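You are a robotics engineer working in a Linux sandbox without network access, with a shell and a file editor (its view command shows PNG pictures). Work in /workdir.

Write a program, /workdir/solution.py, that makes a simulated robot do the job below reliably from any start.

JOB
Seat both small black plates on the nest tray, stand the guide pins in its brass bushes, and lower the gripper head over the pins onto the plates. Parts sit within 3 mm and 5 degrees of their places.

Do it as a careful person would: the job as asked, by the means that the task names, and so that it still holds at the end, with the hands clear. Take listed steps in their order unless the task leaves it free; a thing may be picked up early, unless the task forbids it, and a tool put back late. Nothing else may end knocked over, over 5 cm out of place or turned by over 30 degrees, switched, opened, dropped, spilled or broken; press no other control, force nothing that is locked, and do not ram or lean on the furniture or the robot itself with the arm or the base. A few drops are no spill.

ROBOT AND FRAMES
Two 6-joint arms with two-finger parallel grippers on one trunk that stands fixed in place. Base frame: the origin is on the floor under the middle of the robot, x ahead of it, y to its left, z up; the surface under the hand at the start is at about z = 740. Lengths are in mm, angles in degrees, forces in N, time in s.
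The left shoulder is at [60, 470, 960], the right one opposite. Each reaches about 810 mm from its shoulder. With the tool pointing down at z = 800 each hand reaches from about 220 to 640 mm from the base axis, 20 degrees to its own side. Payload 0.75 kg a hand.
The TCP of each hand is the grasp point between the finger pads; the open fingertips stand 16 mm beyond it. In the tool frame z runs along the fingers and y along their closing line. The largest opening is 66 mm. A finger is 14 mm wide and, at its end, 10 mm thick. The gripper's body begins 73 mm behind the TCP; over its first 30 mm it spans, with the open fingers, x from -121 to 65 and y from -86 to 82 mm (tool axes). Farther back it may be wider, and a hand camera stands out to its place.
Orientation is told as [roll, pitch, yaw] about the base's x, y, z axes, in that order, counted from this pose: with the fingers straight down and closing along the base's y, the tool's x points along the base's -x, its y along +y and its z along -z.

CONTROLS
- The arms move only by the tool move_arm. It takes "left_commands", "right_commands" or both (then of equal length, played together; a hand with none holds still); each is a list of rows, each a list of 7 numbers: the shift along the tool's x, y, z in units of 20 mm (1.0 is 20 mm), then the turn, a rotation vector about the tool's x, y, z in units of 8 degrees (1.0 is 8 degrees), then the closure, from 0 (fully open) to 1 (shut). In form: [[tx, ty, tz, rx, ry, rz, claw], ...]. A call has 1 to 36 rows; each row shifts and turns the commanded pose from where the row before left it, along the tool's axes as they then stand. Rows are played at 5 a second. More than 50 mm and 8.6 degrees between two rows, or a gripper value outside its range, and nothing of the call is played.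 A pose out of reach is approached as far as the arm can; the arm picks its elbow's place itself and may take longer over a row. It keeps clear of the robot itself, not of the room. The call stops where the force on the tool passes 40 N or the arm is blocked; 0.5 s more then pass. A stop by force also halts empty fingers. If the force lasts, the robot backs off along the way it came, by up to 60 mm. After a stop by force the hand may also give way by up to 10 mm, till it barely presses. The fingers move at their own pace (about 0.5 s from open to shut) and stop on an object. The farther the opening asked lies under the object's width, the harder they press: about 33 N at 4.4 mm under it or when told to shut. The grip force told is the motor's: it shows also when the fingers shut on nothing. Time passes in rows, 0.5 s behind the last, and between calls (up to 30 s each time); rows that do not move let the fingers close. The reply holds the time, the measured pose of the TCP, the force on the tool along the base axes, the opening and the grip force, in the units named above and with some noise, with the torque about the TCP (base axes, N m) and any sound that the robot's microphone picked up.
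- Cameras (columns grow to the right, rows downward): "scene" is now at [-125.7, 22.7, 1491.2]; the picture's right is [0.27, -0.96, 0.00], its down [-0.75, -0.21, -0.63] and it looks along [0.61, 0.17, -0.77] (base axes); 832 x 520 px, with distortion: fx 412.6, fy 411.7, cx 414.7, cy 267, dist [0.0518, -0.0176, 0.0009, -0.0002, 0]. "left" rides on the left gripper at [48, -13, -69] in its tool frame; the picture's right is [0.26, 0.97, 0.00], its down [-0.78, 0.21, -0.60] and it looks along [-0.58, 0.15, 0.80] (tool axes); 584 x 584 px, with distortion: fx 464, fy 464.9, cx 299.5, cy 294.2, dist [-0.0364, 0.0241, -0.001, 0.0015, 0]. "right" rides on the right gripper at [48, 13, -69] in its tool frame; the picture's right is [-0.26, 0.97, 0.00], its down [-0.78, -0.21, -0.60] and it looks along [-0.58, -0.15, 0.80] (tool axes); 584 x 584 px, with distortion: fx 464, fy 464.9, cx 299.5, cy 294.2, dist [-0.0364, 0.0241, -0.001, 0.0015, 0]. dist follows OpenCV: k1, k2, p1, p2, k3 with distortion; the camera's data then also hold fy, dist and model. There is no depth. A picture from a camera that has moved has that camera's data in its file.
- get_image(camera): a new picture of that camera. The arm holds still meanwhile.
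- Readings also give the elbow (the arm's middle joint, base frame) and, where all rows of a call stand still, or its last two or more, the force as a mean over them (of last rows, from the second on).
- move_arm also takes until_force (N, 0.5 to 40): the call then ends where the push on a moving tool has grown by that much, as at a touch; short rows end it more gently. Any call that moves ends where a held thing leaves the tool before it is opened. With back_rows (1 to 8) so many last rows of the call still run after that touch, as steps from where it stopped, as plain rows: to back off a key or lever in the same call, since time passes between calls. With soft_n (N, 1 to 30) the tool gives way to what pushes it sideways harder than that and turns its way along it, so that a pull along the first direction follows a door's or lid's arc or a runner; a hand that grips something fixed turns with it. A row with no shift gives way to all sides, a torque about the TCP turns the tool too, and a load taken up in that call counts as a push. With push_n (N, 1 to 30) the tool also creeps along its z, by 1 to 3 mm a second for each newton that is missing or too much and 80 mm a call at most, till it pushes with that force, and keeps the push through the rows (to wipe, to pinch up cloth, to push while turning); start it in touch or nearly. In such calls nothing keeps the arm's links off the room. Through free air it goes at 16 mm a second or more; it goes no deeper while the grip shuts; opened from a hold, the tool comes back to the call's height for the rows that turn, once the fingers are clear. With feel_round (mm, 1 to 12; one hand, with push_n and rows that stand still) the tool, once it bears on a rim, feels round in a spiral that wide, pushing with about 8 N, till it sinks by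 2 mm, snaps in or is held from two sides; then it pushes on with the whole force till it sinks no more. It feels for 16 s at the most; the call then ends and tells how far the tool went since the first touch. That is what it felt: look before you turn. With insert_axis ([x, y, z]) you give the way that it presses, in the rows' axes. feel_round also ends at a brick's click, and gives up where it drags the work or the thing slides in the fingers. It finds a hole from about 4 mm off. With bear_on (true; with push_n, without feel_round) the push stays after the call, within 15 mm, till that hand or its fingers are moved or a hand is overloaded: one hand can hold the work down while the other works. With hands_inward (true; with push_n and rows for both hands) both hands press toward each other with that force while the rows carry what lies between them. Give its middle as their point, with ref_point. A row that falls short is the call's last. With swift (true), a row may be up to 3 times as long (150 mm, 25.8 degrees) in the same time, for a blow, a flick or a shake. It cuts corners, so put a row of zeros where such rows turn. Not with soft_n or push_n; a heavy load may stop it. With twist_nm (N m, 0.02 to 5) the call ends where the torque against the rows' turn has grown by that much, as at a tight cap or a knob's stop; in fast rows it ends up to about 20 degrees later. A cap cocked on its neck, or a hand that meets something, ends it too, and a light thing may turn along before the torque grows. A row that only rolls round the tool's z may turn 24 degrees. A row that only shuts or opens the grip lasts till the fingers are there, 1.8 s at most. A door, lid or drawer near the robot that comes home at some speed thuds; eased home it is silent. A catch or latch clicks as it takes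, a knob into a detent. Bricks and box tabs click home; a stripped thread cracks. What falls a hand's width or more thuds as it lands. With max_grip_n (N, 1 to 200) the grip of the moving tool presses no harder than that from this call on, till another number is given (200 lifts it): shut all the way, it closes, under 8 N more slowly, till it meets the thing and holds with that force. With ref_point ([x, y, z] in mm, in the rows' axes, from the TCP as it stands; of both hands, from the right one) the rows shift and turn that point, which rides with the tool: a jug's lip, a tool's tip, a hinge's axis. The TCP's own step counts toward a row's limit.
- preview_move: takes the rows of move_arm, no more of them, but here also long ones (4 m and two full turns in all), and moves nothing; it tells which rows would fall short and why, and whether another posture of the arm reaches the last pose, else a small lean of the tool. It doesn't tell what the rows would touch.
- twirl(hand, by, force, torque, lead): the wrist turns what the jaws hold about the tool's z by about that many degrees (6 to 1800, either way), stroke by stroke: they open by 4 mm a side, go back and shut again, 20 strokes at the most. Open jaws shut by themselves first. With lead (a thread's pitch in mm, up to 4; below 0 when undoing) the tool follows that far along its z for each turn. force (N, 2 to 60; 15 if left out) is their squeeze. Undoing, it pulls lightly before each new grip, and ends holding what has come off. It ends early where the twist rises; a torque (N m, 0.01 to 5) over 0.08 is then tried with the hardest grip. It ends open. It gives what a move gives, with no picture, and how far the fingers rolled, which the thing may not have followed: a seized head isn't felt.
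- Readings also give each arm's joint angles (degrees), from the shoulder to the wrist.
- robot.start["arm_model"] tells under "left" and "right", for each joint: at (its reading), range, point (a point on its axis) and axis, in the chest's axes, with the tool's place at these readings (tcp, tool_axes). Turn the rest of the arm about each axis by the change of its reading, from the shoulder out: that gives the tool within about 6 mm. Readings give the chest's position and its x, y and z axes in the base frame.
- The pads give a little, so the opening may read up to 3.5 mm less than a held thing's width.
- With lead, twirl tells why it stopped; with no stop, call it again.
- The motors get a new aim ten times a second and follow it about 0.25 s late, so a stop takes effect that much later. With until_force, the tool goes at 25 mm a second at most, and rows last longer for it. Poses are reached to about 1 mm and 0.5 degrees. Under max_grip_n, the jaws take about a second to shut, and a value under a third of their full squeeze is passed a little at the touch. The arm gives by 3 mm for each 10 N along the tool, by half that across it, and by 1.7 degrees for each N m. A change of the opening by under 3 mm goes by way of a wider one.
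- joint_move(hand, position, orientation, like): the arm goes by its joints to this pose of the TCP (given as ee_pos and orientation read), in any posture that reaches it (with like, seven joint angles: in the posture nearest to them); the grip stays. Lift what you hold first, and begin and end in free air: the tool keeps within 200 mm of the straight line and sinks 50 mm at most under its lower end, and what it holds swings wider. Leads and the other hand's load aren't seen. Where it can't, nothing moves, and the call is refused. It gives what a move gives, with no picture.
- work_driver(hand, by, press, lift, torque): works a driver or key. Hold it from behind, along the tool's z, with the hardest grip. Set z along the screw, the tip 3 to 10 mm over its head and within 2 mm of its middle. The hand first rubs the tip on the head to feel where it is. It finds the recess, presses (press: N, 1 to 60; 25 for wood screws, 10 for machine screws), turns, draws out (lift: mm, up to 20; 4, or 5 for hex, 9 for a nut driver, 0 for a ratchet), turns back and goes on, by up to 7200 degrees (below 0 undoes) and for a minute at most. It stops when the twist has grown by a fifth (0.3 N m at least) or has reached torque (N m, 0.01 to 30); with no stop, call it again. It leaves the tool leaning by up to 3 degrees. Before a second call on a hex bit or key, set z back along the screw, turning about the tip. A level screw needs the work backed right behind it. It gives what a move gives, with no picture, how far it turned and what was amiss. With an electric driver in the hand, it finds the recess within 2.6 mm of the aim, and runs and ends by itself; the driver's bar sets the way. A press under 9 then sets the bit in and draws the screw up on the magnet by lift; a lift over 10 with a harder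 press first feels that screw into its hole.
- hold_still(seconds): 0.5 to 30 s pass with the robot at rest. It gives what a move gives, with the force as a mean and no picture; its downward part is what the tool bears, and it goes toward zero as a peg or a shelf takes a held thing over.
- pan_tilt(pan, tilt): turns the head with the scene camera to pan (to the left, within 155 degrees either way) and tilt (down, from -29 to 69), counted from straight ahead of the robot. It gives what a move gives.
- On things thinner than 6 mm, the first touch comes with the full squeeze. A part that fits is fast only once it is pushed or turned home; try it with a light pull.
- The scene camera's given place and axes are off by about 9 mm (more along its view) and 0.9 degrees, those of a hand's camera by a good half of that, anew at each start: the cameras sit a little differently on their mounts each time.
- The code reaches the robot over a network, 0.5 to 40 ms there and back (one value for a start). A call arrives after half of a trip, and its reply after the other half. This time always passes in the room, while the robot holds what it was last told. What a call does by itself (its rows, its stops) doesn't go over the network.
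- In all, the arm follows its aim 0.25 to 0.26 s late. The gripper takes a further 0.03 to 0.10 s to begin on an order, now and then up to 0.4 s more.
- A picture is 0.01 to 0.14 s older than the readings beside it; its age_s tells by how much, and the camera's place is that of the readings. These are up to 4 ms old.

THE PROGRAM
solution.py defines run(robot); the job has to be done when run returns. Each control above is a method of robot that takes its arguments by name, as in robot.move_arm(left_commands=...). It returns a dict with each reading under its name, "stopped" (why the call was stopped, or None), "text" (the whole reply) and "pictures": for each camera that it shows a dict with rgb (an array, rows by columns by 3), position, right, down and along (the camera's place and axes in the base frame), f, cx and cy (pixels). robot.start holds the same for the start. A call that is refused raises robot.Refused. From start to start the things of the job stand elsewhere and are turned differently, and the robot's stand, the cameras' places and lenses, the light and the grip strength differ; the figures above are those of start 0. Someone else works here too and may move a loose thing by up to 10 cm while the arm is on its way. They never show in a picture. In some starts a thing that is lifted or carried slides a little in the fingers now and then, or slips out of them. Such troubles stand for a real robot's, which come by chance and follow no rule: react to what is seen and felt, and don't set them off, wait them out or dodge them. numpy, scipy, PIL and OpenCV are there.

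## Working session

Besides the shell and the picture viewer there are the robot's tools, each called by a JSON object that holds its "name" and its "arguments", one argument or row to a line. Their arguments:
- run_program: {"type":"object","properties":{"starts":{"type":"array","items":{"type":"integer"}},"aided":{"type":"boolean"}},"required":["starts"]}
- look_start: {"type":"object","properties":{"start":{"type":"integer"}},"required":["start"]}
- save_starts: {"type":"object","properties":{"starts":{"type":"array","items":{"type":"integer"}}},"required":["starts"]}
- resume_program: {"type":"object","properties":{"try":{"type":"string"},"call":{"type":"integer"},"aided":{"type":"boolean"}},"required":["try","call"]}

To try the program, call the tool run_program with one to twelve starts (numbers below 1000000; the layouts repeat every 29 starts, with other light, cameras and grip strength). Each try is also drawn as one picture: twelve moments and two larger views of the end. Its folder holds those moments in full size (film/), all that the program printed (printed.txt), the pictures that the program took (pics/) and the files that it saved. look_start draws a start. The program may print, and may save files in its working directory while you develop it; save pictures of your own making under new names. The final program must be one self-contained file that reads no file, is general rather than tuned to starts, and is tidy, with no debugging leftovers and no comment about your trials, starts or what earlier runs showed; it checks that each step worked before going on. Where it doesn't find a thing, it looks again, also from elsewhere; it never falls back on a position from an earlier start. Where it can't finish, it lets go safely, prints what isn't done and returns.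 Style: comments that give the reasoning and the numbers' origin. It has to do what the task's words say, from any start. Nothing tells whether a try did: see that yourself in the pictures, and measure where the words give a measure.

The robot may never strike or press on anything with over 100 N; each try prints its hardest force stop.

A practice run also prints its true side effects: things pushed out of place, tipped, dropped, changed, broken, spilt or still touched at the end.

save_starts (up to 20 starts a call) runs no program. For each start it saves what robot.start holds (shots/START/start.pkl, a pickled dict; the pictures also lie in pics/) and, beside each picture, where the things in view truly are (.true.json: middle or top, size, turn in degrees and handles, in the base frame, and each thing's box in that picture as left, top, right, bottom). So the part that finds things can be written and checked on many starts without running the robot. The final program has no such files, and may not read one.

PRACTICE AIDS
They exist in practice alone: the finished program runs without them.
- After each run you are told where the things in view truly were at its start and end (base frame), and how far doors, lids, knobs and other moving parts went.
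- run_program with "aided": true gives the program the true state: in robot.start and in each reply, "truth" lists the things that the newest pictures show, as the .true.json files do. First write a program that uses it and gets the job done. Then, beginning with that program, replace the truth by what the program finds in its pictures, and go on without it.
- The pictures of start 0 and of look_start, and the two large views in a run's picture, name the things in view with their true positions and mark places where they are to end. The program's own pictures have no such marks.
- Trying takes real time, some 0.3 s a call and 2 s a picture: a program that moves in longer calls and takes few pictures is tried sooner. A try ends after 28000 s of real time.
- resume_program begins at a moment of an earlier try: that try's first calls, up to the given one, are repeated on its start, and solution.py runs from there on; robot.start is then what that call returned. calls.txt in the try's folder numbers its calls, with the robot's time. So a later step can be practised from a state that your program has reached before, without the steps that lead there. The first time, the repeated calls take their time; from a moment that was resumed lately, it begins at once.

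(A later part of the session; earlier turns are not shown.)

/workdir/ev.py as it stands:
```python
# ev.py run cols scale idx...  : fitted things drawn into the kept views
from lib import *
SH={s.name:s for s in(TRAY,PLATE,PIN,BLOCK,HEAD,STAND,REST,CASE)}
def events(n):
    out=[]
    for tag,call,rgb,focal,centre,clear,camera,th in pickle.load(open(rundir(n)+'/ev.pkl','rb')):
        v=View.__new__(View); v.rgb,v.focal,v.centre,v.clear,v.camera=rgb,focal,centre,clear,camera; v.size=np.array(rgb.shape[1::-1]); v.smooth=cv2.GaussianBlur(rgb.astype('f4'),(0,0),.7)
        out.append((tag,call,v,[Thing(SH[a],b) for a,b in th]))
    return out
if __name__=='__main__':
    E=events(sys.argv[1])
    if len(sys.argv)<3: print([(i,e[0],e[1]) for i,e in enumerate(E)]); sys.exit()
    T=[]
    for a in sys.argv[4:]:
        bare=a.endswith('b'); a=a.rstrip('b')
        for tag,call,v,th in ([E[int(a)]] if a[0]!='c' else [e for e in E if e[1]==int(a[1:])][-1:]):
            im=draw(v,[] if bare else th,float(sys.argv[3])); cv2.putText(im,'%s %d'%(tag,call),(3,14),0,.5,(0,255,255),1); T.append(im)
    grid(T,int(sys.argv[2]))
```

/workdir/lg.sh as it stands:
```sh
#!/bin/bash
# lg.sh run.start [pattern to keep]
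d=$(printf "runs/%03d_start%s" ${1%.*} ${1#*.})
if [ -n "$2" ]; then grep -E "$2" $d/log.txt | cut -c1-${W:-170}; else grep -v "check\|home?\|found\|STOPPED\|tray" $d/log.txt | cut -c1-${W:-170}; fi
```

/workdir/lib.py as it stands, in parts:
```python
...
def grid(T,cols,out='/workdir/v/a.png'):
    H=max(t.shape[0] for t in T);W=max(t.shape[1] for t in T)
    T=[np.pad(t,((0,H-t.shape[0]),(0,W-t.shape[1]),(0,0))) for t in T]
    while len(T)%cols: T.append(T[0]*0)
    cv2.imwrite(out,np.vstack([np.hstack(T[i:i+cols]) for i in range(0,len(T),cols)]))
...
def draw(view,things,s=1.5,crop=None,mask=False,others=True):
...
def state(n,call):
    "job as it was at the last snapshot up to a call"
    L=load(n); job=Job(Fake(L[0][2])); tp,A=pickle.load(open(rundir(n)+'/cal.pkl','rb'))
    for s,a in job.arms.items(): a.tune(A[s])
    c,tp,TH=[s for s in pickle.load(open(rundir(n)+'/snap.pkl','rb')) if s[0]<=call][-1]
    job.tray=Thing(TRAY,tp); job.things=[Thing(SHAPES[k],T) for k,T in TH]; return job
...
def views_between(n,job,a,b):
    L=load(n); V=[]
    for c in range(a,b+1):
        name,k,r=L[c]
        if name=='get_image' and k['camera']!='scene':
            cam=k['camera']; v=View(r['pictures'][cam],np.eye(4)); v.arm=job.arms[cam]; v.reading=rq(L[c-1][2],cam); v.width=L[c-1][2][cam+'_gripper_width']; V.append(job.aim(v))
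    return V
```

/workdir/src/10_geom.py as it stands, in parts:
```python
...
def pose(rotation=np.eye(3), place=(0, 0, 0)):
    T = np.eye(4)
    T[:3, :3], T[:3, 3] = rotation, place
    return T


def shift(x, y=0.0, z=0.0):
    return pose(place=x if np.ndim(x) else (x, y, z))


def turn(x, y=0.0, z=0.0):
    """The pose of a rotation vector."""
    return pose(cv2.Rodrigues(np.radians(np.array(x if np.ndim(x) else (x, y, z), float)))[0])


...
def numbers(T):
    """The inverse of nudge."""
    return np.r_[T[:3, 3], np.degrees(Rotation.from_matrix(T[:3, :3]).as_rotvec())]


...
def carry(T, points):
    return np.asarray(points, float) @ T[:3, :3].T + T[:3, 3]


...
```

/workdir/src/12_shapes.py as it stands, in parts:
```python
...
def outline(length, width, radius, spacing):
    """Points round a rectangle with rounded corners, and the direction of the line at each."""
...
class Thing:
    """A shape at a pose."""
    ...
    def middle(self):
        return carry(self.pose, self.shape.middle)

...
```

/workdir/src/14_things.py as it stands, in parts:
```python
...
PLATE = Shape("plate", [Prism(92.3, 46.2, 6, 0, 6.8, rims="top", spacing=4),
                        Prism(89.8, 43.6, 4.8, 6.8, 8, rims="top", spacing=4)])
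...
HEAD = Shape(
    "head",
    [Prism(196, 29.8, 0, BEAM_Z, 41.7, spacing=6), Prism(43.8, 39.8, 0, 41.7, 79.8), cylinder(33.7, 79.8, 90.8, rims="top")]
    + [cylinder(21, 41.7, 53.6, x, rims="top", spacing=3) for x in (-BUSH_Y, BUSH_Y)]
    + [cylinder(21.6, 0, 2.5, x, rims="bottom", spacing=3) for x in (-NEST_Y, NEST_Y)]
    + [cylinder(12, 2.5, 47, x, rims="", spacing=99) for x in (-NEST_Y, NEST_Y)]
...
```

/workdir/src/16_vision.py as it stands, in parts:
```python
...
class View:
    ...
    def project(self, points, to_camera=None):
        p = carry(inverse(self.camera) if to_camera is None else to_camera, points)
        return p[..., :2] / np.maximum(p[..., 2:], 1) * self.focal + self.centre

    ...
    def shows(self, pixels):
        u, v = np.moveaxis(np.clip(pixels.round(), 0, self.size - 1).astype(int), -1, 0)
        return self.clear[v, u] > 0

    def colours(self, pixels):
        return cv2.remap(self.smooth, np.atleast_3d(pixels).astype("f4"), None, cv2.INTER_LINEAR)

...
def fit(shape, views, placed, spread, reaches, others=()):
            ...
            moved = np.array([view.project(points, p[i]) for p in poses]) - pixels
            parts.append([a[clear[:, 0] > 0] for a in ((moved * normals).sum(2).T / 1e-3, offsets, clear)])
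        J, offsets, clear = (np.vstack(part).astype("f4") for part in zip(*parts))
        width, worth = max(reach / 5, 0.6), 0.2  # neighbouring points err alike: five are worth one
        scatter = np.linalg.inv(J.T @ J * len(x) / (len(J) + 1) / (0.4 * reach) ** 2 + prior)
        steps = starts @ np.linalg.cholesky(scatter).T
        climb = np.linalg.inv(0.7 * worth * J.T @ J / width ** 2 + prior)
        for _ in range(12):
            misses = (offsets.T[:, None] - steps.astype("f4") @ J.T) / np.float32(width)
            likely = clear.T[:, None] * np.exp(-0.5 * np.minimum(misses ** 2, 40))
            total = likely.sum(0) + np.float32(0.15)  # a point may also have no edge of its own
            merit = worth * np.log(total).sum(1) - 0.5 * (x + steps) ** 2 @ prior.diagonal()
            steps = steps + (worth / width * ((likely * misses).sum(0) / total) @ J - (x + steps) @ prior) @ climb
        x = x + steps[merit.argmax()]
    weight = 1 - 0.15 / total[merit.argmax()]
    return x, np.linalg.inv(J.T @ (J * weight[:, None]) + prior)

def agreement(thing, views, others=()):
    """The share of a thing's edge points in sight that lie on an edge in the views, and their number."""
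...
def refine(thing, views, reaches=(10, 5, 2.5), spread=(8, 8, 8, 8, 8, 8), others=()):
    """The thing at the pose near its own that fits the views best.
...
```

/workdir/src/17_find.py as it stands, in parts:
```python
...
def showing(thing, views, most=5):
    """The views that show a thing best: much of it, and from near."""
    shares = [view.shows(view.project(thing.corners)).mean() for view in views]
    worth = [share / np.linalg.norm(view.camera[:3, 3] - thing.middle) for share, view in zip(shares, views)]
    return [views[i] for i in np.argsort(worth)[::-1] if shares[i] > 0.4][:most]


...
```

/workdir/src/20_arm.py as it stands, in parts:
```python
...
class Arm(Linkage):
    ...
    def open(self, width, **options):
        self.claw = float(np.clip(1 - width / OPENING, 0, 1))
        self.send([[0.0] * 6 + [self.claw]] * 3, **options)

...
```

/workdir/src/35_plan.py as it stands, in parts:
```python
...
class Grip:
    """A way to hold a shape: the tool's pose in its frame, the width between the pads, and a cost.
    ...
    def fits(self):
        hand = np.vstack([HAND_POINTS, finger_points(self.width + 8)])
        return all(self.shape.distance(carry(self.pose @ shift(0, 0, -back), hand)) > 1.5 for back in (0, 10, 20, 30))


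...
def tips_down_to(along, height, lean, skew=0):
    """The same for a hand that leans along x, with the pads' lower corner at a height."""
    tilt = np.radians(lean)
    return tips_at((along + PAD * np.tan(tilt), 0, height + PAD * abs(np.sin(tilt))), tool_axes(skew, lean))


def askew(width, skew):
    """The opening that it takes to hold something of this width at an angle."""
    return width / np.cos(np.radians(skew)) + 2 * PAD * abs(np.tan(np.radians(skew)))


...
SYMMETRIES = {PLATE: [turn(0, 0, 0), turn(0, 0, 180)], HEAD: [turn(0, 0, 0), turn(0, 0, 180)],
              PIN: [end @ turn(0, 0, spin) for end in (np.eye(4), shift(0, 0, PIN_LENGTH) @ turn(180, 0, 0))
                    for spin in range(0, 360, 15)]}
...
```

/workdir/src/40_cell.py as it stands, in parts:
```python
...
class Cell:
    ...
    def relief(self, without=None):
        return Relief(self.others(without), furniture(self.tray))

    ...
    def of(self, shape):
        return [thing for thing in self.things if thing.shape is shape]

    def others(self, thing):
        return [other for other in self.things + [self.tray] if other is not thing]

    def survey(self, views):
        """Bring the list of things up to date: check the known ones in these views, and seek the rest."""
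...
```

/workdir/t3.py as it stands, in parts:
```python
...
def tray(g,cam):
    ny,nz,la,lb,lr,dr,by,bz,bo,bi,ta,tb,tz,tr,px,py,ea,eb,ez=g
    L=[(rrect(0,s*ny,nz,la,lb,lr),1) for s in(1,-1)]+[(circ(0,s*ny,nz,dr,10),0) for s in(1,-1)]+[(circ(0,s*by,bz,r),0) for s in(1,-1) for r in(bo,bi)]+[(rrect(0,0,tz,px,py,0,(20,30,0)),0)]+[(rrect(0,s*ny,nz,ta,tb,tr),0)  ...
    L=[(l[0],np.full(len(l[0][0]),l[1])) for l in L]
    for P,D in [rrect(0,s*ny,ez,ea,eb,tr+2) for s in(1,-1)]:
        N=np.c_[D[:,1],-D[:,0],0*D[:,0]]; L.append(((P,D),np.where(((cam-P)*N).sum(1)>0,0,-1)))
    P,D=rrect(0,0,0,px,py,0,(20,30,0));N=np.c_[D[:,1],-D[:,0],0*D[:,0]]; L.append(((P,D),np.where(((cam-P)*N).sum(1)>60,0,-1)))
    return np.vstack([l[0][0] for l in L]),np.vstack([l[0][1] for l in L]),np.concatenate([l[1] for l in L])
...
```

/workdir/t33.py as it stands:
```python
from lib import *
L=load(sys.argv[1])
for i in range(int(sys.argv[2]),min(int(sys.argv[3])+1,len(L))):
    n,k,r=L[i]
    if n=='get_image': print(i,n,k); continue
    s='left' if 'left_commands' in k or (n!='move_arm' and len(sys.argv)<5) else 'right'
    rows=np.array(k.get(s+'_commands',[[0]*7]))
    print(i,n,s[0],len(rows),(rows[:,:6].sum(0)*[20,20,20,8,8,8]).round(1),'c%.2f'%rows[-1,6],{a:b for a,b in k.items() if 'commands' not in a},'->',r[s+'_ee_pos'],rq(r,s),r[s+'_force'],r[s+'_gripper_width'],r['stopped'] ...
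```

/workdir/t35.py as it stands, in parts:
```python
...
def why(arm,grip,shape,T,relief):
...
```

View /workdir/v/a.png

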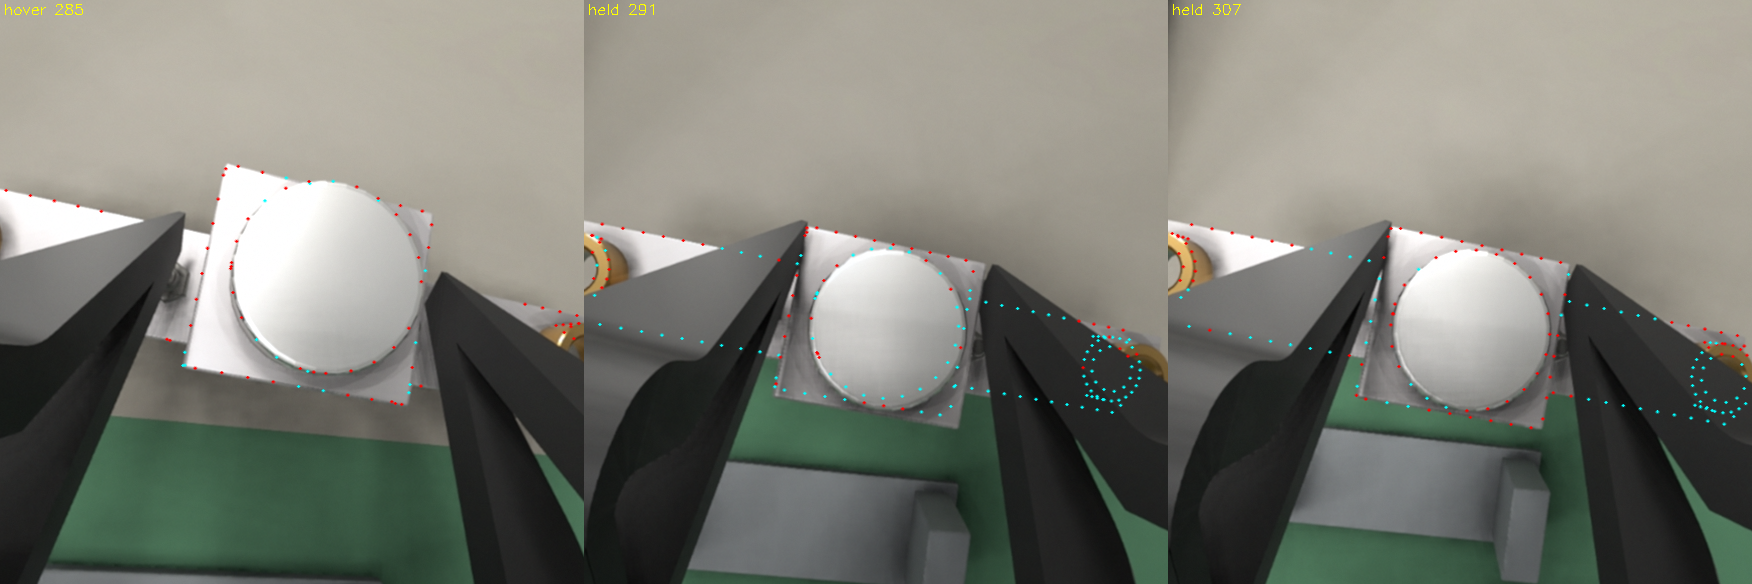

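{"name": "run_program", "arguments": {
  "starts": [10,25,26,27],
  "aided": true
}}

```text
start 10: the program ran to its end; ended at 612 s after 324 calls; force stops 1, the hardest at 40 N; side effects: none; picture: runs/028_start10/film.png
truly, at the start (base frame, mm): small black plate middle [472.0, -51.0, 754.0], turned -176.0 degrees; guide pin middle [315.0, -56.0, 792.0], turned -107.0 degrees; small black plate middle [590.0, -99.0, 744.0], turned -75.0 degrees; guide pin middle [363.0, -71.0, 792.0], turned -107.0 degrees; gripper head middle [696.0, 201.0, 760.0], turned -26.0 degrees; pin block middle [339.0, -64.0, 752.0], turned -107.0 degrees; case middle [370.0, -255.0, 748.0], turned -87.0 degrees; nest tray middle [365.0, 90.0, 757.0], turned -90.0 degrees; case middle [490.0, -255.0, 748.0], turned -92.0 degrees; ribbed rest middle [510.0, -7.0, 748.0], turned -86.0 degrees; yellow plug middle [306.0, 301.0, 746.0], turned -90.0 degrees; blue plug middle [374.0, 301.0, 746.0], turned -90.0 degrees; brown mailer left inner wall middle [403.0, -389.0, 741.0], turned to -0.0 degrees (shut 90.0, open 0.0); red plug middle [442.0, 301.0, 746.0], turned -90.0 degrees; brown mailer left wall top middle [403.0, -420.0, 741.0], turned to -0.0 degrees (shut 90.0, open 0.0); yellow plug middle [340.0, 391.0, 746.0], turned -90.0 degrees
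truly, at the end (base frame, mm): small black plate middle [365.0, 122.0, 772.0], turned -90.0 degrees; guide pin middle [365.0, 173.0, 801.0], turned -96.0 degrees; small black plate middle [365.0, 58.0, 772.0], turned -90.0 degrees; guide pin middle [364.0, 5.0, 801.0], turned -17.0 degrees; gripper head middle [364.0, 88.0, 821.0], turned -90.0 degrees; brown mailer front wall middle [329.0, -565.0, 741.0], turned to 0.0 degrees (shut 90.0, open 0.0); brown mailer left front ear middle [330.0, -465.0, 741.0], turned to -0.0 degrees (shut 90.0, open 0.0); brown mailer middle [403.0, -565.0, 741.0], turned -90.0 degrees; brown mailer left outer wall middle [403.0, -452.0, 741.0], turned to -0.0 degrees (shut 90.0, open 0.0); yellow plug middle [340.0, 391.0, 746.0], turned -90.0 degrees; brown mailer left wall top middle [403.0, -420.0, 741.0], turned to -0.0 degrees (shut 90.0, open 0.0); brown mailer right front ear middle [330.0, -665.0, 741.0], turned to -0.0 degrees (shut 90.0, open 0.0); blue plug middle [408.0, 391.0, 746.0], turned -90.0 degrees; brown mailer left inner wall middle [403.0, -389.0, 741.0], turned to -0.0 degrees (shut 90.0, open 0.0); brown mailer back wall middle [478.0, -565.0, 741.0], turned to -0.0 degrees (shut 90.0, open 0.0); brown mailer left back ear middle [476.0, -465.0, 741.0], turned to 0.0 degrees (shut 90.0, open 0.0)
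truly, parts that move: brown mailer left inner wall turns from 90 (shut) to 0 (open) degrees: -0 at the start, -0 to -0 on the way, -0 at the end; brown mailer left wall top turns from 90 (shut) to 0 (open) degrees: -0 at the start, -0 to -0 on the way, -0 at the end; brown mailer front wall turns from 90 (shut) to 0 (open) degrees: 0 at the start, 0 to 0 on the way, 0 at the end; brown mailer left front ear turns from 90 (shut) to 0 (open) degrees: -0 at the start, -0 to -0 on the way, -0 at the end; brown mailer left outer wall turns from 90 (shut) to 0 (open) degrees: -0 at the start, -0 to -0 on the way, -0 at the end; brown mailer right front ear turns from 90 (shut) to 0 (open) degrees: -0 at the start, -0 to -0 on the way, -0 at the end; brown mailer back wall turns from 90 (shut) to 0 (open) degrees: -0 at the start, -0 to -0 on the way, -0 at the end; brown mailer left back ear turns from 90 (shut) to 0 (open) degrees: 0 at the start, 0 to 0 on the way, 0 at the end
Trouble: the left arm was stopped on its way: stopped in row 12 (left hand): the force on the tool passed its limit at 40 N (the readings are from after the stop); the commanded pose is now the measured one.
The plates are seated, the pins stand in the bushes, and the head rests on the plates.
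calls 325 pics 61 cpu 124

start 25: the program ran to its end; ended at 645 s after 344 calls; force stops 0; side effects: none; picture: runs/028_start25/film.png
truly, at the start (base frame, mm): small black plate middle [452.0, 58.0, 760.0], turned -89.0 degrees; guide pin middle [317.0, -12.0, 792.0], turned -88.0 degrees; small black plate middle [545.0, -56.0, 744.0], turned 16.0 degrees; guide pin middle [367.0, -10.0, 792.0], turned -88.0 degrees; gripper head middle [396.0, -110.0, 785.0], turned 5.0 degrees; nest tray middle [315.0, 140.0, 757.0], turned -90.0 degrees; case middle [320.0, -205.0, 748.0], turned -87.0 degrees; red plug middle [392.0, 351.0, 746.0], turned -90.0 degrees; blue plug middle [324.0, 351.0, 746.0], turned -90.0 degrees; case middle [440.0, -205.0, 748.0], turned -92.0 degrees; parking stand middle [555.0, 145.0, 761.0], turned -90.0 degrees; pin block middle [342.0, -11.0, 752.0], turned -88.0 degrees; ribbed rest middle [452.0, 18.0, 748.0], turned -89.0 degrees; yellow plug middle [256.0, 351.0, 746.0], turned -90.0 degrees; brown mailer left inner wall middle [353.0, -339.0, 741.0], turned to -0.0 degrees (shut 90.0, open 0.0); brown mailer left wall top middle [353.0, -370.0, 741.0], turned to -0.0 degrees (shut 90.0, open 0.0)
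truly, at the end (base frame, mm): small black plate middle [315.0, 108.0, 772.0], turned 90.0 degrees; guide pin middle [315.0, 56.0, 801.0], turned -92.0 degrees; small black plate middle [315.0, 172.0, 772.0], turned -90.0 degrees; guide pin middle [315.0, 224.0, 801.0], turned 79.0 degrees; gripper head middle [315.0, 140.0, 821.0], turned 90.0 degrees; brown mailer middle [353.0, -515.0, 741.0], turned -90.0 degrees; brown mailer front wall middle [279.0, -515.0, 741.0], turned to 0.0 degrees (shut 90.0, open 0.0); blue plug middle [358.0, 441.0, 746.0], turned -90.0 degrees; yellow plug middle [290.0, 441.0, 746.0], turned -90.0 degrees; brown mailer back wall middle [428.0, -515.0, 741.0], turned to -0.0 degrees (shut 90.0, open 0.0); red plug middle [426.0, 441.0, 746.0], turned -90.0 degrees; brown mailer right front ear middle [280.0, -615.0, 741.0], turned to -0.0 degrees (shut 90.0, open 0.0); brown mailer right outer wall middle [353.0, -628.0, 741.0], turned to -0.0 degrees (shut 90.0, open 0.0); brown mailer left front ear middle [280.0, -415.0, 741.0], turned to -0.0 degrees (shut 90.0, open 0.0); brown mailer left outer wall middle [353.0, -402.0, 741.0], turned to -0.0 degrees (shut 90.0, open 0.0); brown mailer right back ear middle [426.0, -615.0, 741.0], turned to 0.0 degrees (shut 90.0, open 0.0)
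truly, parts that move: brown mailer left inner wall turns from 90 (shut) to 0 (open) degrees: -0 at the start, -0 to -0 on the way, -0 at the end; brown mailer left wall top turns from 90 (shut) to 0 (open) degrees: -0 at the start, -0 to -0 on the way, -0 at the end; brown mailer front wall turns from 90 (shut) to 0 (open) degrees: 0 at the start, 0 to 0 on the way, 0 at the end; brown mailer back wall turns from 90 (shut) to 0 (open) degrees: -0 at the start, -0 to -0 on the way, -0 at the end; brown mailer right front ear turns from 90 (shut) to 0 (open) degrees: -0 at the start, -0 to -0 on the way, -0 at the end; brown mailer right outer wall turns from 90 (shut) to 0 (open) degrees: -0 at the start, -0 to -0 on the way, -0 at the end; brown mailer left front ear turns from 90 (shut) to 0 (open) degrees: -0 at the start, -0 to -0 on the way, -0 at the end; brown mailer left outer wall turns from 90 (shut) to 0 (open) degrees: -0 at the start, -0 to -0 on the way, -0 at the end
Trouble: the plate slipped out of the fingers.
Trouble: the left arm was stopped on its way: stopped in row 9 (left hand): the held thing left the tool; the commanded pose is now the measured one.
Trouble: the head is no longer where it was.
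The plates are seated, the pins stand in the bushes, and the head rests on the plates.
calls 345 pics 66 cpu 119

start 26: the program ran to its end; ended at 504 s after 289 calls; force stops 0; side effects: none; picture: runs/028_start26/film.png
truly, at the start (base frame, mm): small black plate middle [584.0, -98.0, 744.0], turned -99.0 degrees; guide pin middle [288.0, -124.0, 792.0], turned -92.0 degrees; small black plate middle [423.0, -212.0, 744.0], turned -72.0 degrees; guide pin middle [338.0, -126.0, 792.0], turned -92.0 degrees; gripper head middle [440.0, 68.0, 760.0], turned 126.0 degrees; nest tray middle [315.0, 40.0, 757.0], turned -90.0 degrees; case middle [320.0, -305.0, 748.0], turned -87.0 degrees; parking stand middle [538.0, 53.0, 761.0], turned -86.0 degrees; blue plug middle [324.0, 252.0, 746.0], turned -90.0 degrees; red plug middle [392.0, 252.0, 746.0], turned -90.0 degrees; pin block middle [313.0, -125.0, 752.0], turned -92.0 degrees; case middle [440.0, -305.0, 748.0], turned -92.0 degrees; ribbed rest middle [455.0, -85.0, 748.0], turned -90.0 degrees; yellow plug middle [256.0, 252.0, 746.0], turned -90.0 degrees; brown mailer left inner wall middle [353.0, -439.0, 741.0], turned to -0.0 degrees (shut 90.0, open 0.0); brown mailer left wall top middle [353.0, -470.0, 741.0], turned to -0.0 degrees (shut 90.0, open 0.0)
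truly, at the end (base frame, mm): small black plate middle [315.0, 72.0, 772.0], turned -90.0 degrees; guide pin middle [315.0, -44.0, 801.0], turned -90.0 degrees; small black plate middle [315.0, 8.0, 772.0], turned -90.0 degrees; guide pin middle [315.0, 124.0, 801.0], turned -157.0 degrees; gripper head middle [315.0, 40.0, 821.0], turned -90.0 degrees; brown mailer left outer wall middle [353.0, -502.0, 741.0], turned to -0.0 degrees (shut 90.0, open 0.0); brown mailer left wall top middle [353.0, -470.0, 741.0], turned to -0.0 degrees (shut 90.0, open 0.0); brown mailer left front ear middle [280.0, -515.0, 741.0], turned to -0.0 degrees (shut 90.0, open 0.0); brown mailer left inner wall middle [353.0, -439.0, 741.0], turned to -0.0 degrees (shut 90.0, open 0.0); brown mailer left back ear middle [426.0, -515.0, 741.0], turned to 0.0 degrees (shut 90.0, open 0.0); brown mailer middle [353.0, -615.0, 741.0], turned -90.0 degrees; brown mailer front wall middle [279.0, -615.0, 741.0], turned to 0.0 degrees (shut 90.0, open 0.0); brown mailer back wall middle [428.0, -615.0, 741.0], turned to -0.0 degrees (shut 90.0, open 0.0); brown mailer left lid wing middle [500.0, -522.0, 741.0], turned to 0.0 degrees (shut 90.0, open 0.0); blue plug middle [358.0, 342.0, 746.0], turned -90.0 degrees; yellow plug middle [290.0, 342.0, 746.0], turned -90.0 degrees
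truly, parts that move: brown mailer left inner wall turns from 90 (shut) to 0 (open) degrees: -0 at the start, -0 to -0 on the way, -0 at the end; brown mailer left wall top turns from 90 (shut) to 0 (open) degrees: -0 at the start, -0 to -0 on the way, -0 at the end; brown mailer left outer wall turns from 90 (shut) to 0 (open) degrees: -0 at the start, -0 to -0 on the way, -0 at the end; brown mailer left front ear turns from 90 (shut) to 0 (open) degrees: -0 at the start, -0 to -0 on the way, -0 at the end; brown mailer left back ear turns from 90 (shut) to 0 (open) degrees: 0 at the start, 0 to 0 on the way, 0 at the end; brown mailer front wall turns from 90 (shut) to 0 (open) degrees: 0 at the start, 0 to 0 on the way, 0 at the end; brown mailer back wall turns from 90 (shut) to 0 (open) degrees: -0 at the start, -0 to -0 on the way, -0 at the end; brown mailer left lid wing turns from 90 (shut) to 0 (open) degrees: 0 at the start, 0 to 0 on the way, 0 at the end
The plates are seated, the pins stand in the bushes, and the head rests on the plates.
calls 290 pics 55 cpu 96

start 27: the program ran to its end; ended at 497 s after 268 calls; force stops 0; side effects: none; picture: runs/028_start27/film.png
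truly, at the start (base frame, mm): small black plate middle [442.0, 119.0, 744.0], turned -165.0 degrees; guide pin middle [302.0, -76.0, 792.0], turned -85.0 degrees; small black plate middle [379.0, -172.0, 744.0], turned -180.0 degrees; guide pin middle [351.0, -71.0, 792.0], turned -85.0 degrees; gripper head middle [632.0, 143.0, 785.0], turned -143.0 degrees; nest tray middle [315.0, 90.0, 757.0], turned -90.0 degrees; pin block middle [326.0, -73.0, 752.0], turned -85.0 degrees; case middle [320.0, -255.0, 748.0], turned -87.0 degrees; case middle [440.0, -255.0, 748.0], turned -92.0 degrees; ribbed rest middle [455.0, -35.0, 748.0], turned -90.0 degrees; blue plug middle [324.0, 301.0, 746.0], turned -90.0 degrees; red plug middle [392.0, 301.0, 746.0], turned -90.0 degrees; yellow plug middle [256.0, 301.0, 746.0], turned -90.0 degrees; parking stand middle [555.0, 95.0, 761.0], turned -90.0 degrees; brown mailer left inner wall middle [353.0, -389.0, 741.0], turned to -0.0 degrees (shut 90.0, open 0.0); blue plug middle [358.0, 391.0, 746.0], turned -90.0 degrees
truly, at the end (base frame, mm): small black plate middle [315.0, 121.0, 772.0], turned -90.0 degrees; guide pin middle [316.0, 173.0, 801.0], turned -2.0 degrees; small black plate middle [314.0, 57.0, 772.0], turned 90.0 degrees; guide pin middle [314.0, 5.0, 801.0], turned 103.0 degrees; gripper head middle [316.0, 89.0, 821.0], turned -91.0 degrees; brown mailer middle [353.0, -565.0, 741.0], turned -90.0 degrees; brown mailer front wall middle [279.0, -565.0, 741.0], turned to 0.0 degrees (shut 90.0, open 0.0); brown mailer left outer wall middle [353.0, -452.0, 741.0], turned to -0.0 degrees (shut 90.0, open 0.0); brown mailer left front ear middle [280.0, -465.0, 741.0], turned to -0.0 degrees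 (shut 90.0, open 0.0); brown mailer left wall top middle [353.0, -420.0, 741.0], turned to -0.0 degrees (shut 90.0, open 0.0); brown mailer back wall middle [428.0, -565.0, 741.0], turned to -0.0 degrees (shut 90.0, open 0.0); brown mailer left back ear middle [426.0, -465.0, 741.0], turned to 0.0 degrees (shut 90.0, open 0.0); yellow plug middle [290.0, 391.0, 746.0], turned -90.0 degrees; blue plug middle [358.0, 391.0, 746.0], turned -90.0 degrees; brown mailer left inner wall middle [353.0, -389.0, 741.0], turned to -0.0 degrees (shut 90.0, open 0.0); brown mailer right front ear middle [280.0, -665.0, 741.0], turned to -0.0 degrees (shut 90.0, open 0.0)
truly, parts that move: brown mailer left inner wall turns from 90 (shut) to 0 (open) degrees: -0 at the start, -0 to -0 on the way, -0 at the end; brown mailer front wall turns from 90 (shut) to 0 (open) degrees: 0 at the start, 0 to 0 on the way, 0 at the end; brown mailer left outer wall turns from 90 (shut) to 0 (open) degrees: -0 at the start, -0 to -0 on the way, -0 at the end; brown mailer left front ear turns from 90 (shut) to 0 (open) degrees: -0 at the start, -0 to -0 on the way, -0 at the end; brown mailer left wall top turns from 90 (shut) to 0 (open) degrees: -0 at the start, -0 to -0 on the way, -0 at the end; brown mailer back wall turns from 90 (shut) to 0 (open) degrees: -0 at the start, -0 to -0 on the way, -0 at the end; brown mailer left back ear turns from 90 (shut) to 0 (open) degrees: 0 at the start, 0 to 0 on the way, 0 at the end; brown mailer right front ear turns from 90 (shut) to 0 (open) degrees: -0 at the start, -0 to -0 on the way, -0 at the end
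The plates are seated, the pins stand in the bushes, and the head rests on the plates.
calls 269 pics 50 cpu 89
```

```bash
cd /workdir && W=190 ./lg.sh 28.10 | sed -n '/PLAN head/,$p' | grep -v sink
```

```text
[199] PLAN head 0 39.49 ('left', 20, 15, np.float64(36.0))
[205] hover head 0.85 242 moved [-0.6  0.4 -1.4] ([696.0, 201.0, 760.0], -26.0, 90)
[208] down [ 1.   0.2  0.3 -0.1  0.  -0. ] [-6.8  2.2  1.9]
[210] hover head 0.67 182 moved [ 0.2 -0.6  1.6] ([696.0, 201.0, 760.0], -26.0, 90)
[211] shut 19.90 [ 1.3  0.7 -0.5] [-5.9  2.7  2.6]
[215] held 0.69 0.69 179 w 19.90 [-1.1  0.3  1.4 -1.1  0.3  0.5] [699.1 203.5 795.7] ([692.0, 204.0, 797.0], -26.0, 91)
[215] PUT False 12.04 37.90 [160. 128.  20.]
[218] MISHAP the left arm was stopped on its way: stopped in row 12 (left hand): the force on the tool passed its limit at 40 N (the readings are from after the stop); the commanded pose is 
[222] held 0.74 0.74 179 w 19.90 [-0.1 -0.1 -0.1  0.2  0.2 -0. ] [611.4 237.4 823.1] ([604.0, 238.0, 824.0], -17.0, 87)
[222] PUT False 23.26 37.90 [192. 128.  20.]
[228] held 0.83 0.83 145 w 19.90 [ 0.  -0.4 -1.3  0.6  4.8 -0.3] [562.9 215.6 787.7] ([557.0, 216.0, 788.0], 30.0, 91)
[237] near [-0.2  1.3  7.7  0.3 -0.   0.2] [-3.3  4.  -1.9]
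[238] down [ 0.7 -1.   0.2 -0.2 -0.3 -0. ] [-3.2  1.3  1. ]
[242] after 0.85 230 [ 0.3 -0.5 -0.2] tilt 0.09 False ([557.0, 217.0, 760.0], 30.0, 90)
[242] PLAN head 0 15.22 ('left', 57, 15, 66.0)
[248] hover head 0.86 170 moved [ 0.5  0.4 -0.3] ([557.0, 217.0, 760.0], 30.0, 90)
[252] down [ 1.5  0.7 -1.6 -0.2 -0.2 -0.1] [-5.2  1.6  0.7]
[254] hover head 0.78 147 moved [-0.   0.2 -0.3] ([557.0, 217.0, 760.0], 30.0, 90)
[255] shut 56.70 [ 1.6  0.4 -1.2] [-1.3  1.6  2.4]
[259] held 0.71 0.76 148 w 56.70 [-0.5  0.3 -0.1 -0.2 -0.6  0.4] [560.4 218.7 804.8] ([554.0, 218.0, 806.0], 30.0, 89)
[259] PUT False 11.97 66.00 [160. 128.  20.]
[262] held 0.73 0.73 145 w 56.70 [ 0.3 -0.3 -0.7  0.1  0.2 -0.2] [530.8 216.7 792.5] ([525.0, 217.0, 793.0], 30.0, 91)
[266] near [-0.3  0.2  8.3  0.   0.2 -0. ] [-5.2  3.2 -1.7]
[267] down [ 0.8  0.5 -0.   0.2 -0.4  0. ] [-1.7  1.2  5.8]
[271] after 0.87 166 [ 1.   0.7 -0.8] tilt 0.48 False ([526.0, 218.0, 760.0], 30.0, 90)
[271] PLAN head 0 5.21 ('left', 44, 30, 60)
[277] hover head 0.75 198 moved [-0.8 -0.7 -0.7] ([526.0, 218.0, 760.0], 30.0, 90)
[282] down [-1.1  0.2  0.6  0.2  0.2 -0.1] [-3.4  1.9  2.1]
[284] hover head 0.74 71 moved [0.  0.2 0.2] ([526.0, 218.0, 760.0], 30.0, 90)
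[285] shut 43.90 [-0.8 -0.2 -0. ] [-5.2  3.1  1.8]
[289] held 0.71 0.71 73 w 43.90 [-0.1 -0.   0.5 -0.1 -0.7 -0.3] [526.8 219.2 803.9] ([522.0, 219.0, 805.0], 30.0, 89)
[289] PUT True 1.16 61.90 [-0.  -0.  81.4]
[294] held 0.81 0.81 72 w 43.90 [ 0.2  0.  -0.1 -0.  -0.2  0.1] [373.8  89.4 886.4] ([367.0, 89.0, 887.0], -90.0, 0)
[303] near [-0.9  0.7 41.4  0.3  0.1  0. ] [-1.5  3.9 -2.3]
[304] down [-0.6  1.8  5.7  0.4 -0.1  0.1] [-0.2  0.9 -1.6]
[306] near [ 0.5  0.2  5.5 -0.3 -0.2  0.1] [ 0.   2.3 -2.2]
[307] down [ 0.5 -1.3  0.5  0.1 -0.3 -0.4] [-3.8  6.9  3.6]
[311] after 0.75 169 [-0.  -1.4 -0.2] tilt 0.38 True ([364.0, 88.0, 821.0], -90.0, 0)
```

```bash
cd /workdir && python t33.py 28.10 212 226 | grep move | cut -c1-170; cat > t52.py <<'E'
from t35 import *
job,V,tr=survey('13.9'); job.survey(V); h=job.of(HEAD)[0]; arm=job.arms['left']; R=job.relief(h)
pickle.dump((job.tray.pose,[(t.shape.name,t.pose) for t in job.things],{s:a.errors for s,a in job.arms.items()}),open('/tmp/w9.pkl','wb'))
print(h.middle,h.pose[:3,0],h.pose[:3,2])
for side in (turn(90,0,0),turn(-90,0,0)):
  for along in(79,60):
    for lean in (30,38,45,50,55,-30,-38,-45):
        out=[]
        for skew in(-32,-24,-16,-8,0,8,16,24,32):
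            g=Grip(HEAD,shift(0,0,43.8 if along>70 else 37.8)@side@tips_down_to(-along*np.sign(lean),-11,lean,skew),askew(20 if along>70 else 8,skew),0,True)
            w=[why(arm,g,HEAD,h.pose@m,R) for m in SYMMETRIES[HEAD]]; w=[x for x in w if x!='flat']
            out.append(('' if g.fits() else '!')+'/'.join(w))
        if any('reach0' not in o and o.strip('!') for o in out): print(along,lean,out)
E
python t52.py
```

```text
212 move_arm l 7 [ -9.9   0.4 -46.2  -0.    4.7  -0.2] c1.00 {} -> [621.2, 238.5, 802.0] [22.4 57.7 45.9  0.4 67.8 -1.5] [-7.1, 2.6, -3.8] 19.9 
213 move_arm l 3 [-0.5  0.  -7.1 -0.   1.2 -0.1] c1.00 {} -> [620.5, 237.9, 811.1] [22.4 58.1 43.   0.2 70.9 -1.4] [-8.9, 3.8, -3.0] 19.9 
216 move_arm l 5 [-15.5   0.2 -76.8   0.   -0.    0. ] c1.00 {} -> [623.8, 236.6, 873.9] [22.4 59.6 28.2  0.2 86.  -1.4] [-1.9, 0.3, -6.3] 19.9 
217 move_arm l 11 [ 77.3  -1.8 -36.4   0.5  20.7   0. ] c1.00 {} -> [552.2, 265.1, 890.1] [ 22.4  59.7  26.2   0.2 110.2  -1.4] [18.3, -8.5, -7.4] 19.9 
218 move_arm l 36 [  6.8 -53.8  19.2  -5.7 -13.7 -30.5] c1.00 {} -> [544.4, 253.7, 857.7] [ 24.9  58.4  34.9  -2.2 103.    9.1] [-0.9, 1.2, -3.8] 19.9 stopped in row 12 (
220 move_arm l 4 [  4.2   1.3 -14.   -0.2   0.9   0.1] c1.00 {} -> [544.6, 255.1, 872.5] [ 24.7  59.9  29.2  -2.2 108.3   8.6] [-10.5, 4.3, -4.6] 19.9 
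223 move_arm l 22 [  9.3   4.2 -70.4   1.2  -7.5  -0.3] c1.00 {} -> [549.0, 252.9, 924.6] [ 24.7  54.8  28.7  -2.1 108.7   8.7] [4.8, -1.0, -6.2] 19.9 
224 move_arm l 36 [ 36.7 -68.1  69.8   0.  -19.4 -41.6] c1.00 {} -> [517.5, 186.4, 844.5] [ 36.9  41.7  69.4 -15.1  66.3  67.2] [8.4, -4.8, -5.7] 19.9 
225 move_arm l 12 [31.  -2.2  9.8  4.5 -3.  -8.8] c1.00 {} -> [494.6, 171.0, 825.7] [ 40.2  38.3  80.  -19.1  55.2  83. ] [5.7, -4.9, -6.1] 19.9 
226 move_arm l 4 [14.5 13.6 39.2 -3.9  1.7  1.4] c1.00 {} -> [489.2, 176.8, 801.1] [ 40.1  40.8  80.5 -18.9  54.2  82.5] [-1.5, 1.7, -2.9] 19.9 
{'plate': 377, 'pin': 29, 'head': 175}
[705.91 132.67 759.99] [ 0.92  0.39 -0.  ] [ 0.39 -0.92  0.01]
79 -30 ['!fingers32', '!reach0', 'reach0', 'reach0', 'reach0', 'reach0', '!reach0', '!reach0', '!reach0']
79 -38 ['!body32', '!fingers28', '!fingers25', 'reach0', 'reach0', 'reach0', '!reach0', '!reach0', '!reach0']
79 -45 ['!body32', '!body28', '!body25', 'reach0', 'reach0', 'reach0', '!reach0', '!reach0', '!reach0']
60 -30 ['!ok18', '!reach0', '!reach0', '!reach0', '!reach0', '!reach0', '!reach0', '!reach0', '!reach0']
60 -38 ['!body18', '!ok15', '!reach0', '!reach0', '!reach0', '!reach0', '!reach0', '!reach0', '!reach0']
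60 -45 ['!body18', '!body15', '!body12', '!reach0', '!reach0', '!reach0', '!reach0', '!reach0', '!reach0']
79 30 ['fingers32', '!reach0', 'reach0', 'reach0', 'reach0', 'reach0', '!reach0', '!reach0', '!reach0']
79 38 ['!fingers32', '!fingers28', '!fingers25', 'reach0', 'reach0', 'reach0', '!reach0', '!reach0', '!reach0']
79 45 ['!body32', '!body28', '!body25', 'reach0', 'reach0', 'reach0', '!reach0', '!reach0', '!reach0']
79 50 ['!body32', '!body28', '!body25', 'reach0', 'reach0', '!reach0', '!reach0', '!reach0', '!reach0']
79 55 ['!body32', '!body28', '!body25', 'reach0', 'reach0', '!reach0', '!reach0', '!reach0', '!reach0']
60 30 ['!ok18', '!reach0', '!reach0', '!reach0', '!reach0', '!reach0', '!reach0', '!reach0', '!reach0']
60 38 ['!ok18', '!ok15', '!reach0', '!reach0', '!reach0', '!reach0', '!reach0', '!reach0', '!reach0']
60 45 ['!ok18', '!ok15', '!ok12', '!reach0', '!reach0', '!reach0', '!reach0', '!reach0', '!reach0']
60 50 ['!body18', '!body15', '!body12', '!reach0', '!reach0', '!reach0', '!reach0', '!reach0', '!reach0']
60 55 ['!body18', '!body15', '!body12', '!reach0', '!reach0', '!reach0', '!reach0', '!reach0', '!reach0']
```

```bash
cd /workdir && cat > t53.py <<'E'
from ev import *
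job=state('27.23',171); V=views_between('27.23',job,158,330); job.things=[t for t in job.things if not(t.shape is PLATE and t.middle[1]<0)]
best=None
for yaw in(97,): 
  for tl in(15,-15):
    t=Thing(PLATE,shift(422,211,755)@turn(0,0,yaw)@turn(0,tl,0)@shift(-PLATE.middle)); W=showing(t,V); r=refine(t,W,(12,8,4,2),others=job.others(None)); print(tl,r.score,r.support,r.middle,numbers(r.pose)[3:])
    if best is None or r.score>best.score: best=r
def band(t,v,inset,z):
    P=carry(t.pose,outline(92.3-2*inset,46.2-2*inset,max(6-inset,1),2)[0]+(0,0,z)); u=v.project(P); ok=v.shows(u)
    return v.colours(u[ok][None])[0].mean(1)
def stat(t,v):
    rim=np.max([band(t,v,.6,7.4)],0); face=band(t,v,4,8)
    return np.percentile(rim,[25,50,75]).round(),np.percentile(face,[25,50,75]).round()
for v in showing(best,V,8): print('upset',stat(best,v),agreement(best,[v]))
grid([cv2.resize(draw(v,[best],3,crop=15),None,fx=1,fy=1) for v in showing(best,V,3)],3)
S=[]
for d in sorted(glob.glob('runs/02[4-8]_*/ev.pkl')):
    n='%d.%s'%(int(d[5:8]),d.split('start')[1].split('/')[0])
    for tag,c,v,th in events(n):
        if tag=='hover' and th[0].shape is PLATE and agreement(th[0],[v])[0]>.7:
            a,b=stat(th[0],v); S.append((a[1]-b[1],a[2]-b[1],a[1]/b[1],a[1],b[1],n,c))
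S.sort(); print(len(S)); [print(s) for s in S[:10]]; print(np.percentile([s[0] for s in S],[5,25,50,95]))
E
python t53.py | sed 's/np.float32//g'
```

```text
15 0.5513245033112583 599 [421.73 212.83 750.74] [-11.85  10.79  97.16]
-15 0.39486356340288925 618 [422.08 215.8  753.27] [ 9.8  20.97 96.72]
upset (array([18., 27., 84.]), array([ 21.,  39., 120.])) (np.float64(0.23622047244094488), 122)
upset (array([17., 33., 62.]), array([ 18.,  36., 106.])) (np.float64(0.3387096774193548), 119)
upset (array([28., 43., 71.]), array([ 17.,  35., 121.])) (np.float64(0.48), 120)
upset (array([15., 36., 49.]), array([16., 28., 91.])) (np.float64(0.4098360655737705), 117)
upset (array([ 82., 100., 163.]), array([ 29.,  54., 137.])) (np.float64(0.296875), 123)
upset (array([ 65.,  81., 134.]), array([24., 44., 82.])) (np.float64(0.20512820512820512), 112)
upset (array([ 82.,  96., 147.]), array([26., 46., 97.])) (np.float64(0.3559322033898305), 113)
upset (array([ 85., 103., 175.]), array([26., 48., 93.])) (np.float64(0.38461538461538464), 112)
211
(np.float64(-23.0), np.float64(2.0), np.float64(0.8257575757575758), np.float64(109.0), np.float64(132.0), '27.22', 117)
(np.float64(-20.0), np.float64(-6.0), np.float64(0.8347107438016529), np.float64(101.0), np.float64(121.0), '26.14', 77)
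(np.float64(-18.0), np.float64(-10.0), np.float64(0.8461538461538461), np.float64(99.0), np.float64(117.0), '24.6', 108)
(np.float64(-11.0), np.float64(-6.0), np.float64(0.8921568627450981), np.float64(91.0), np.float64(102.0), '27.20', 77)
(np.float64(-8.0), np.float64(7.0), np.float64(0.9279279279279279), np.float64(103.0), np.float64(111.0), '26.13', 96)
(np.float64(-6.0), np.float64(-3.0), np.float64(0.9508196721311475), np.float64(116.0), np.float64(122.0), '24.12', 749)
(np.float64(-3.0), np.float64(15.0), np.float64(0.9651162790697675), np.float64(83.0), np.float64(86.0), '27.18', 166)
(np.float64(-2.0), np.float64(3.0), np.float64(0.981651376146789), np.float64(107.0), np.float64(109.0), '24.12', 413)
(np.float64(-1.0), np.float64(3.0), np.float64(0.9906542056074766), np.float64(106.0), np.float64(107.0), '24.12', 649)
(np.float64(-1.0), np.float64(4.0), np.float64(0.9915254237288136), np.float64(117.0), np.float64(118.0), '24.12', 846)
[ 0.5 31.5 44.  57. ]
```

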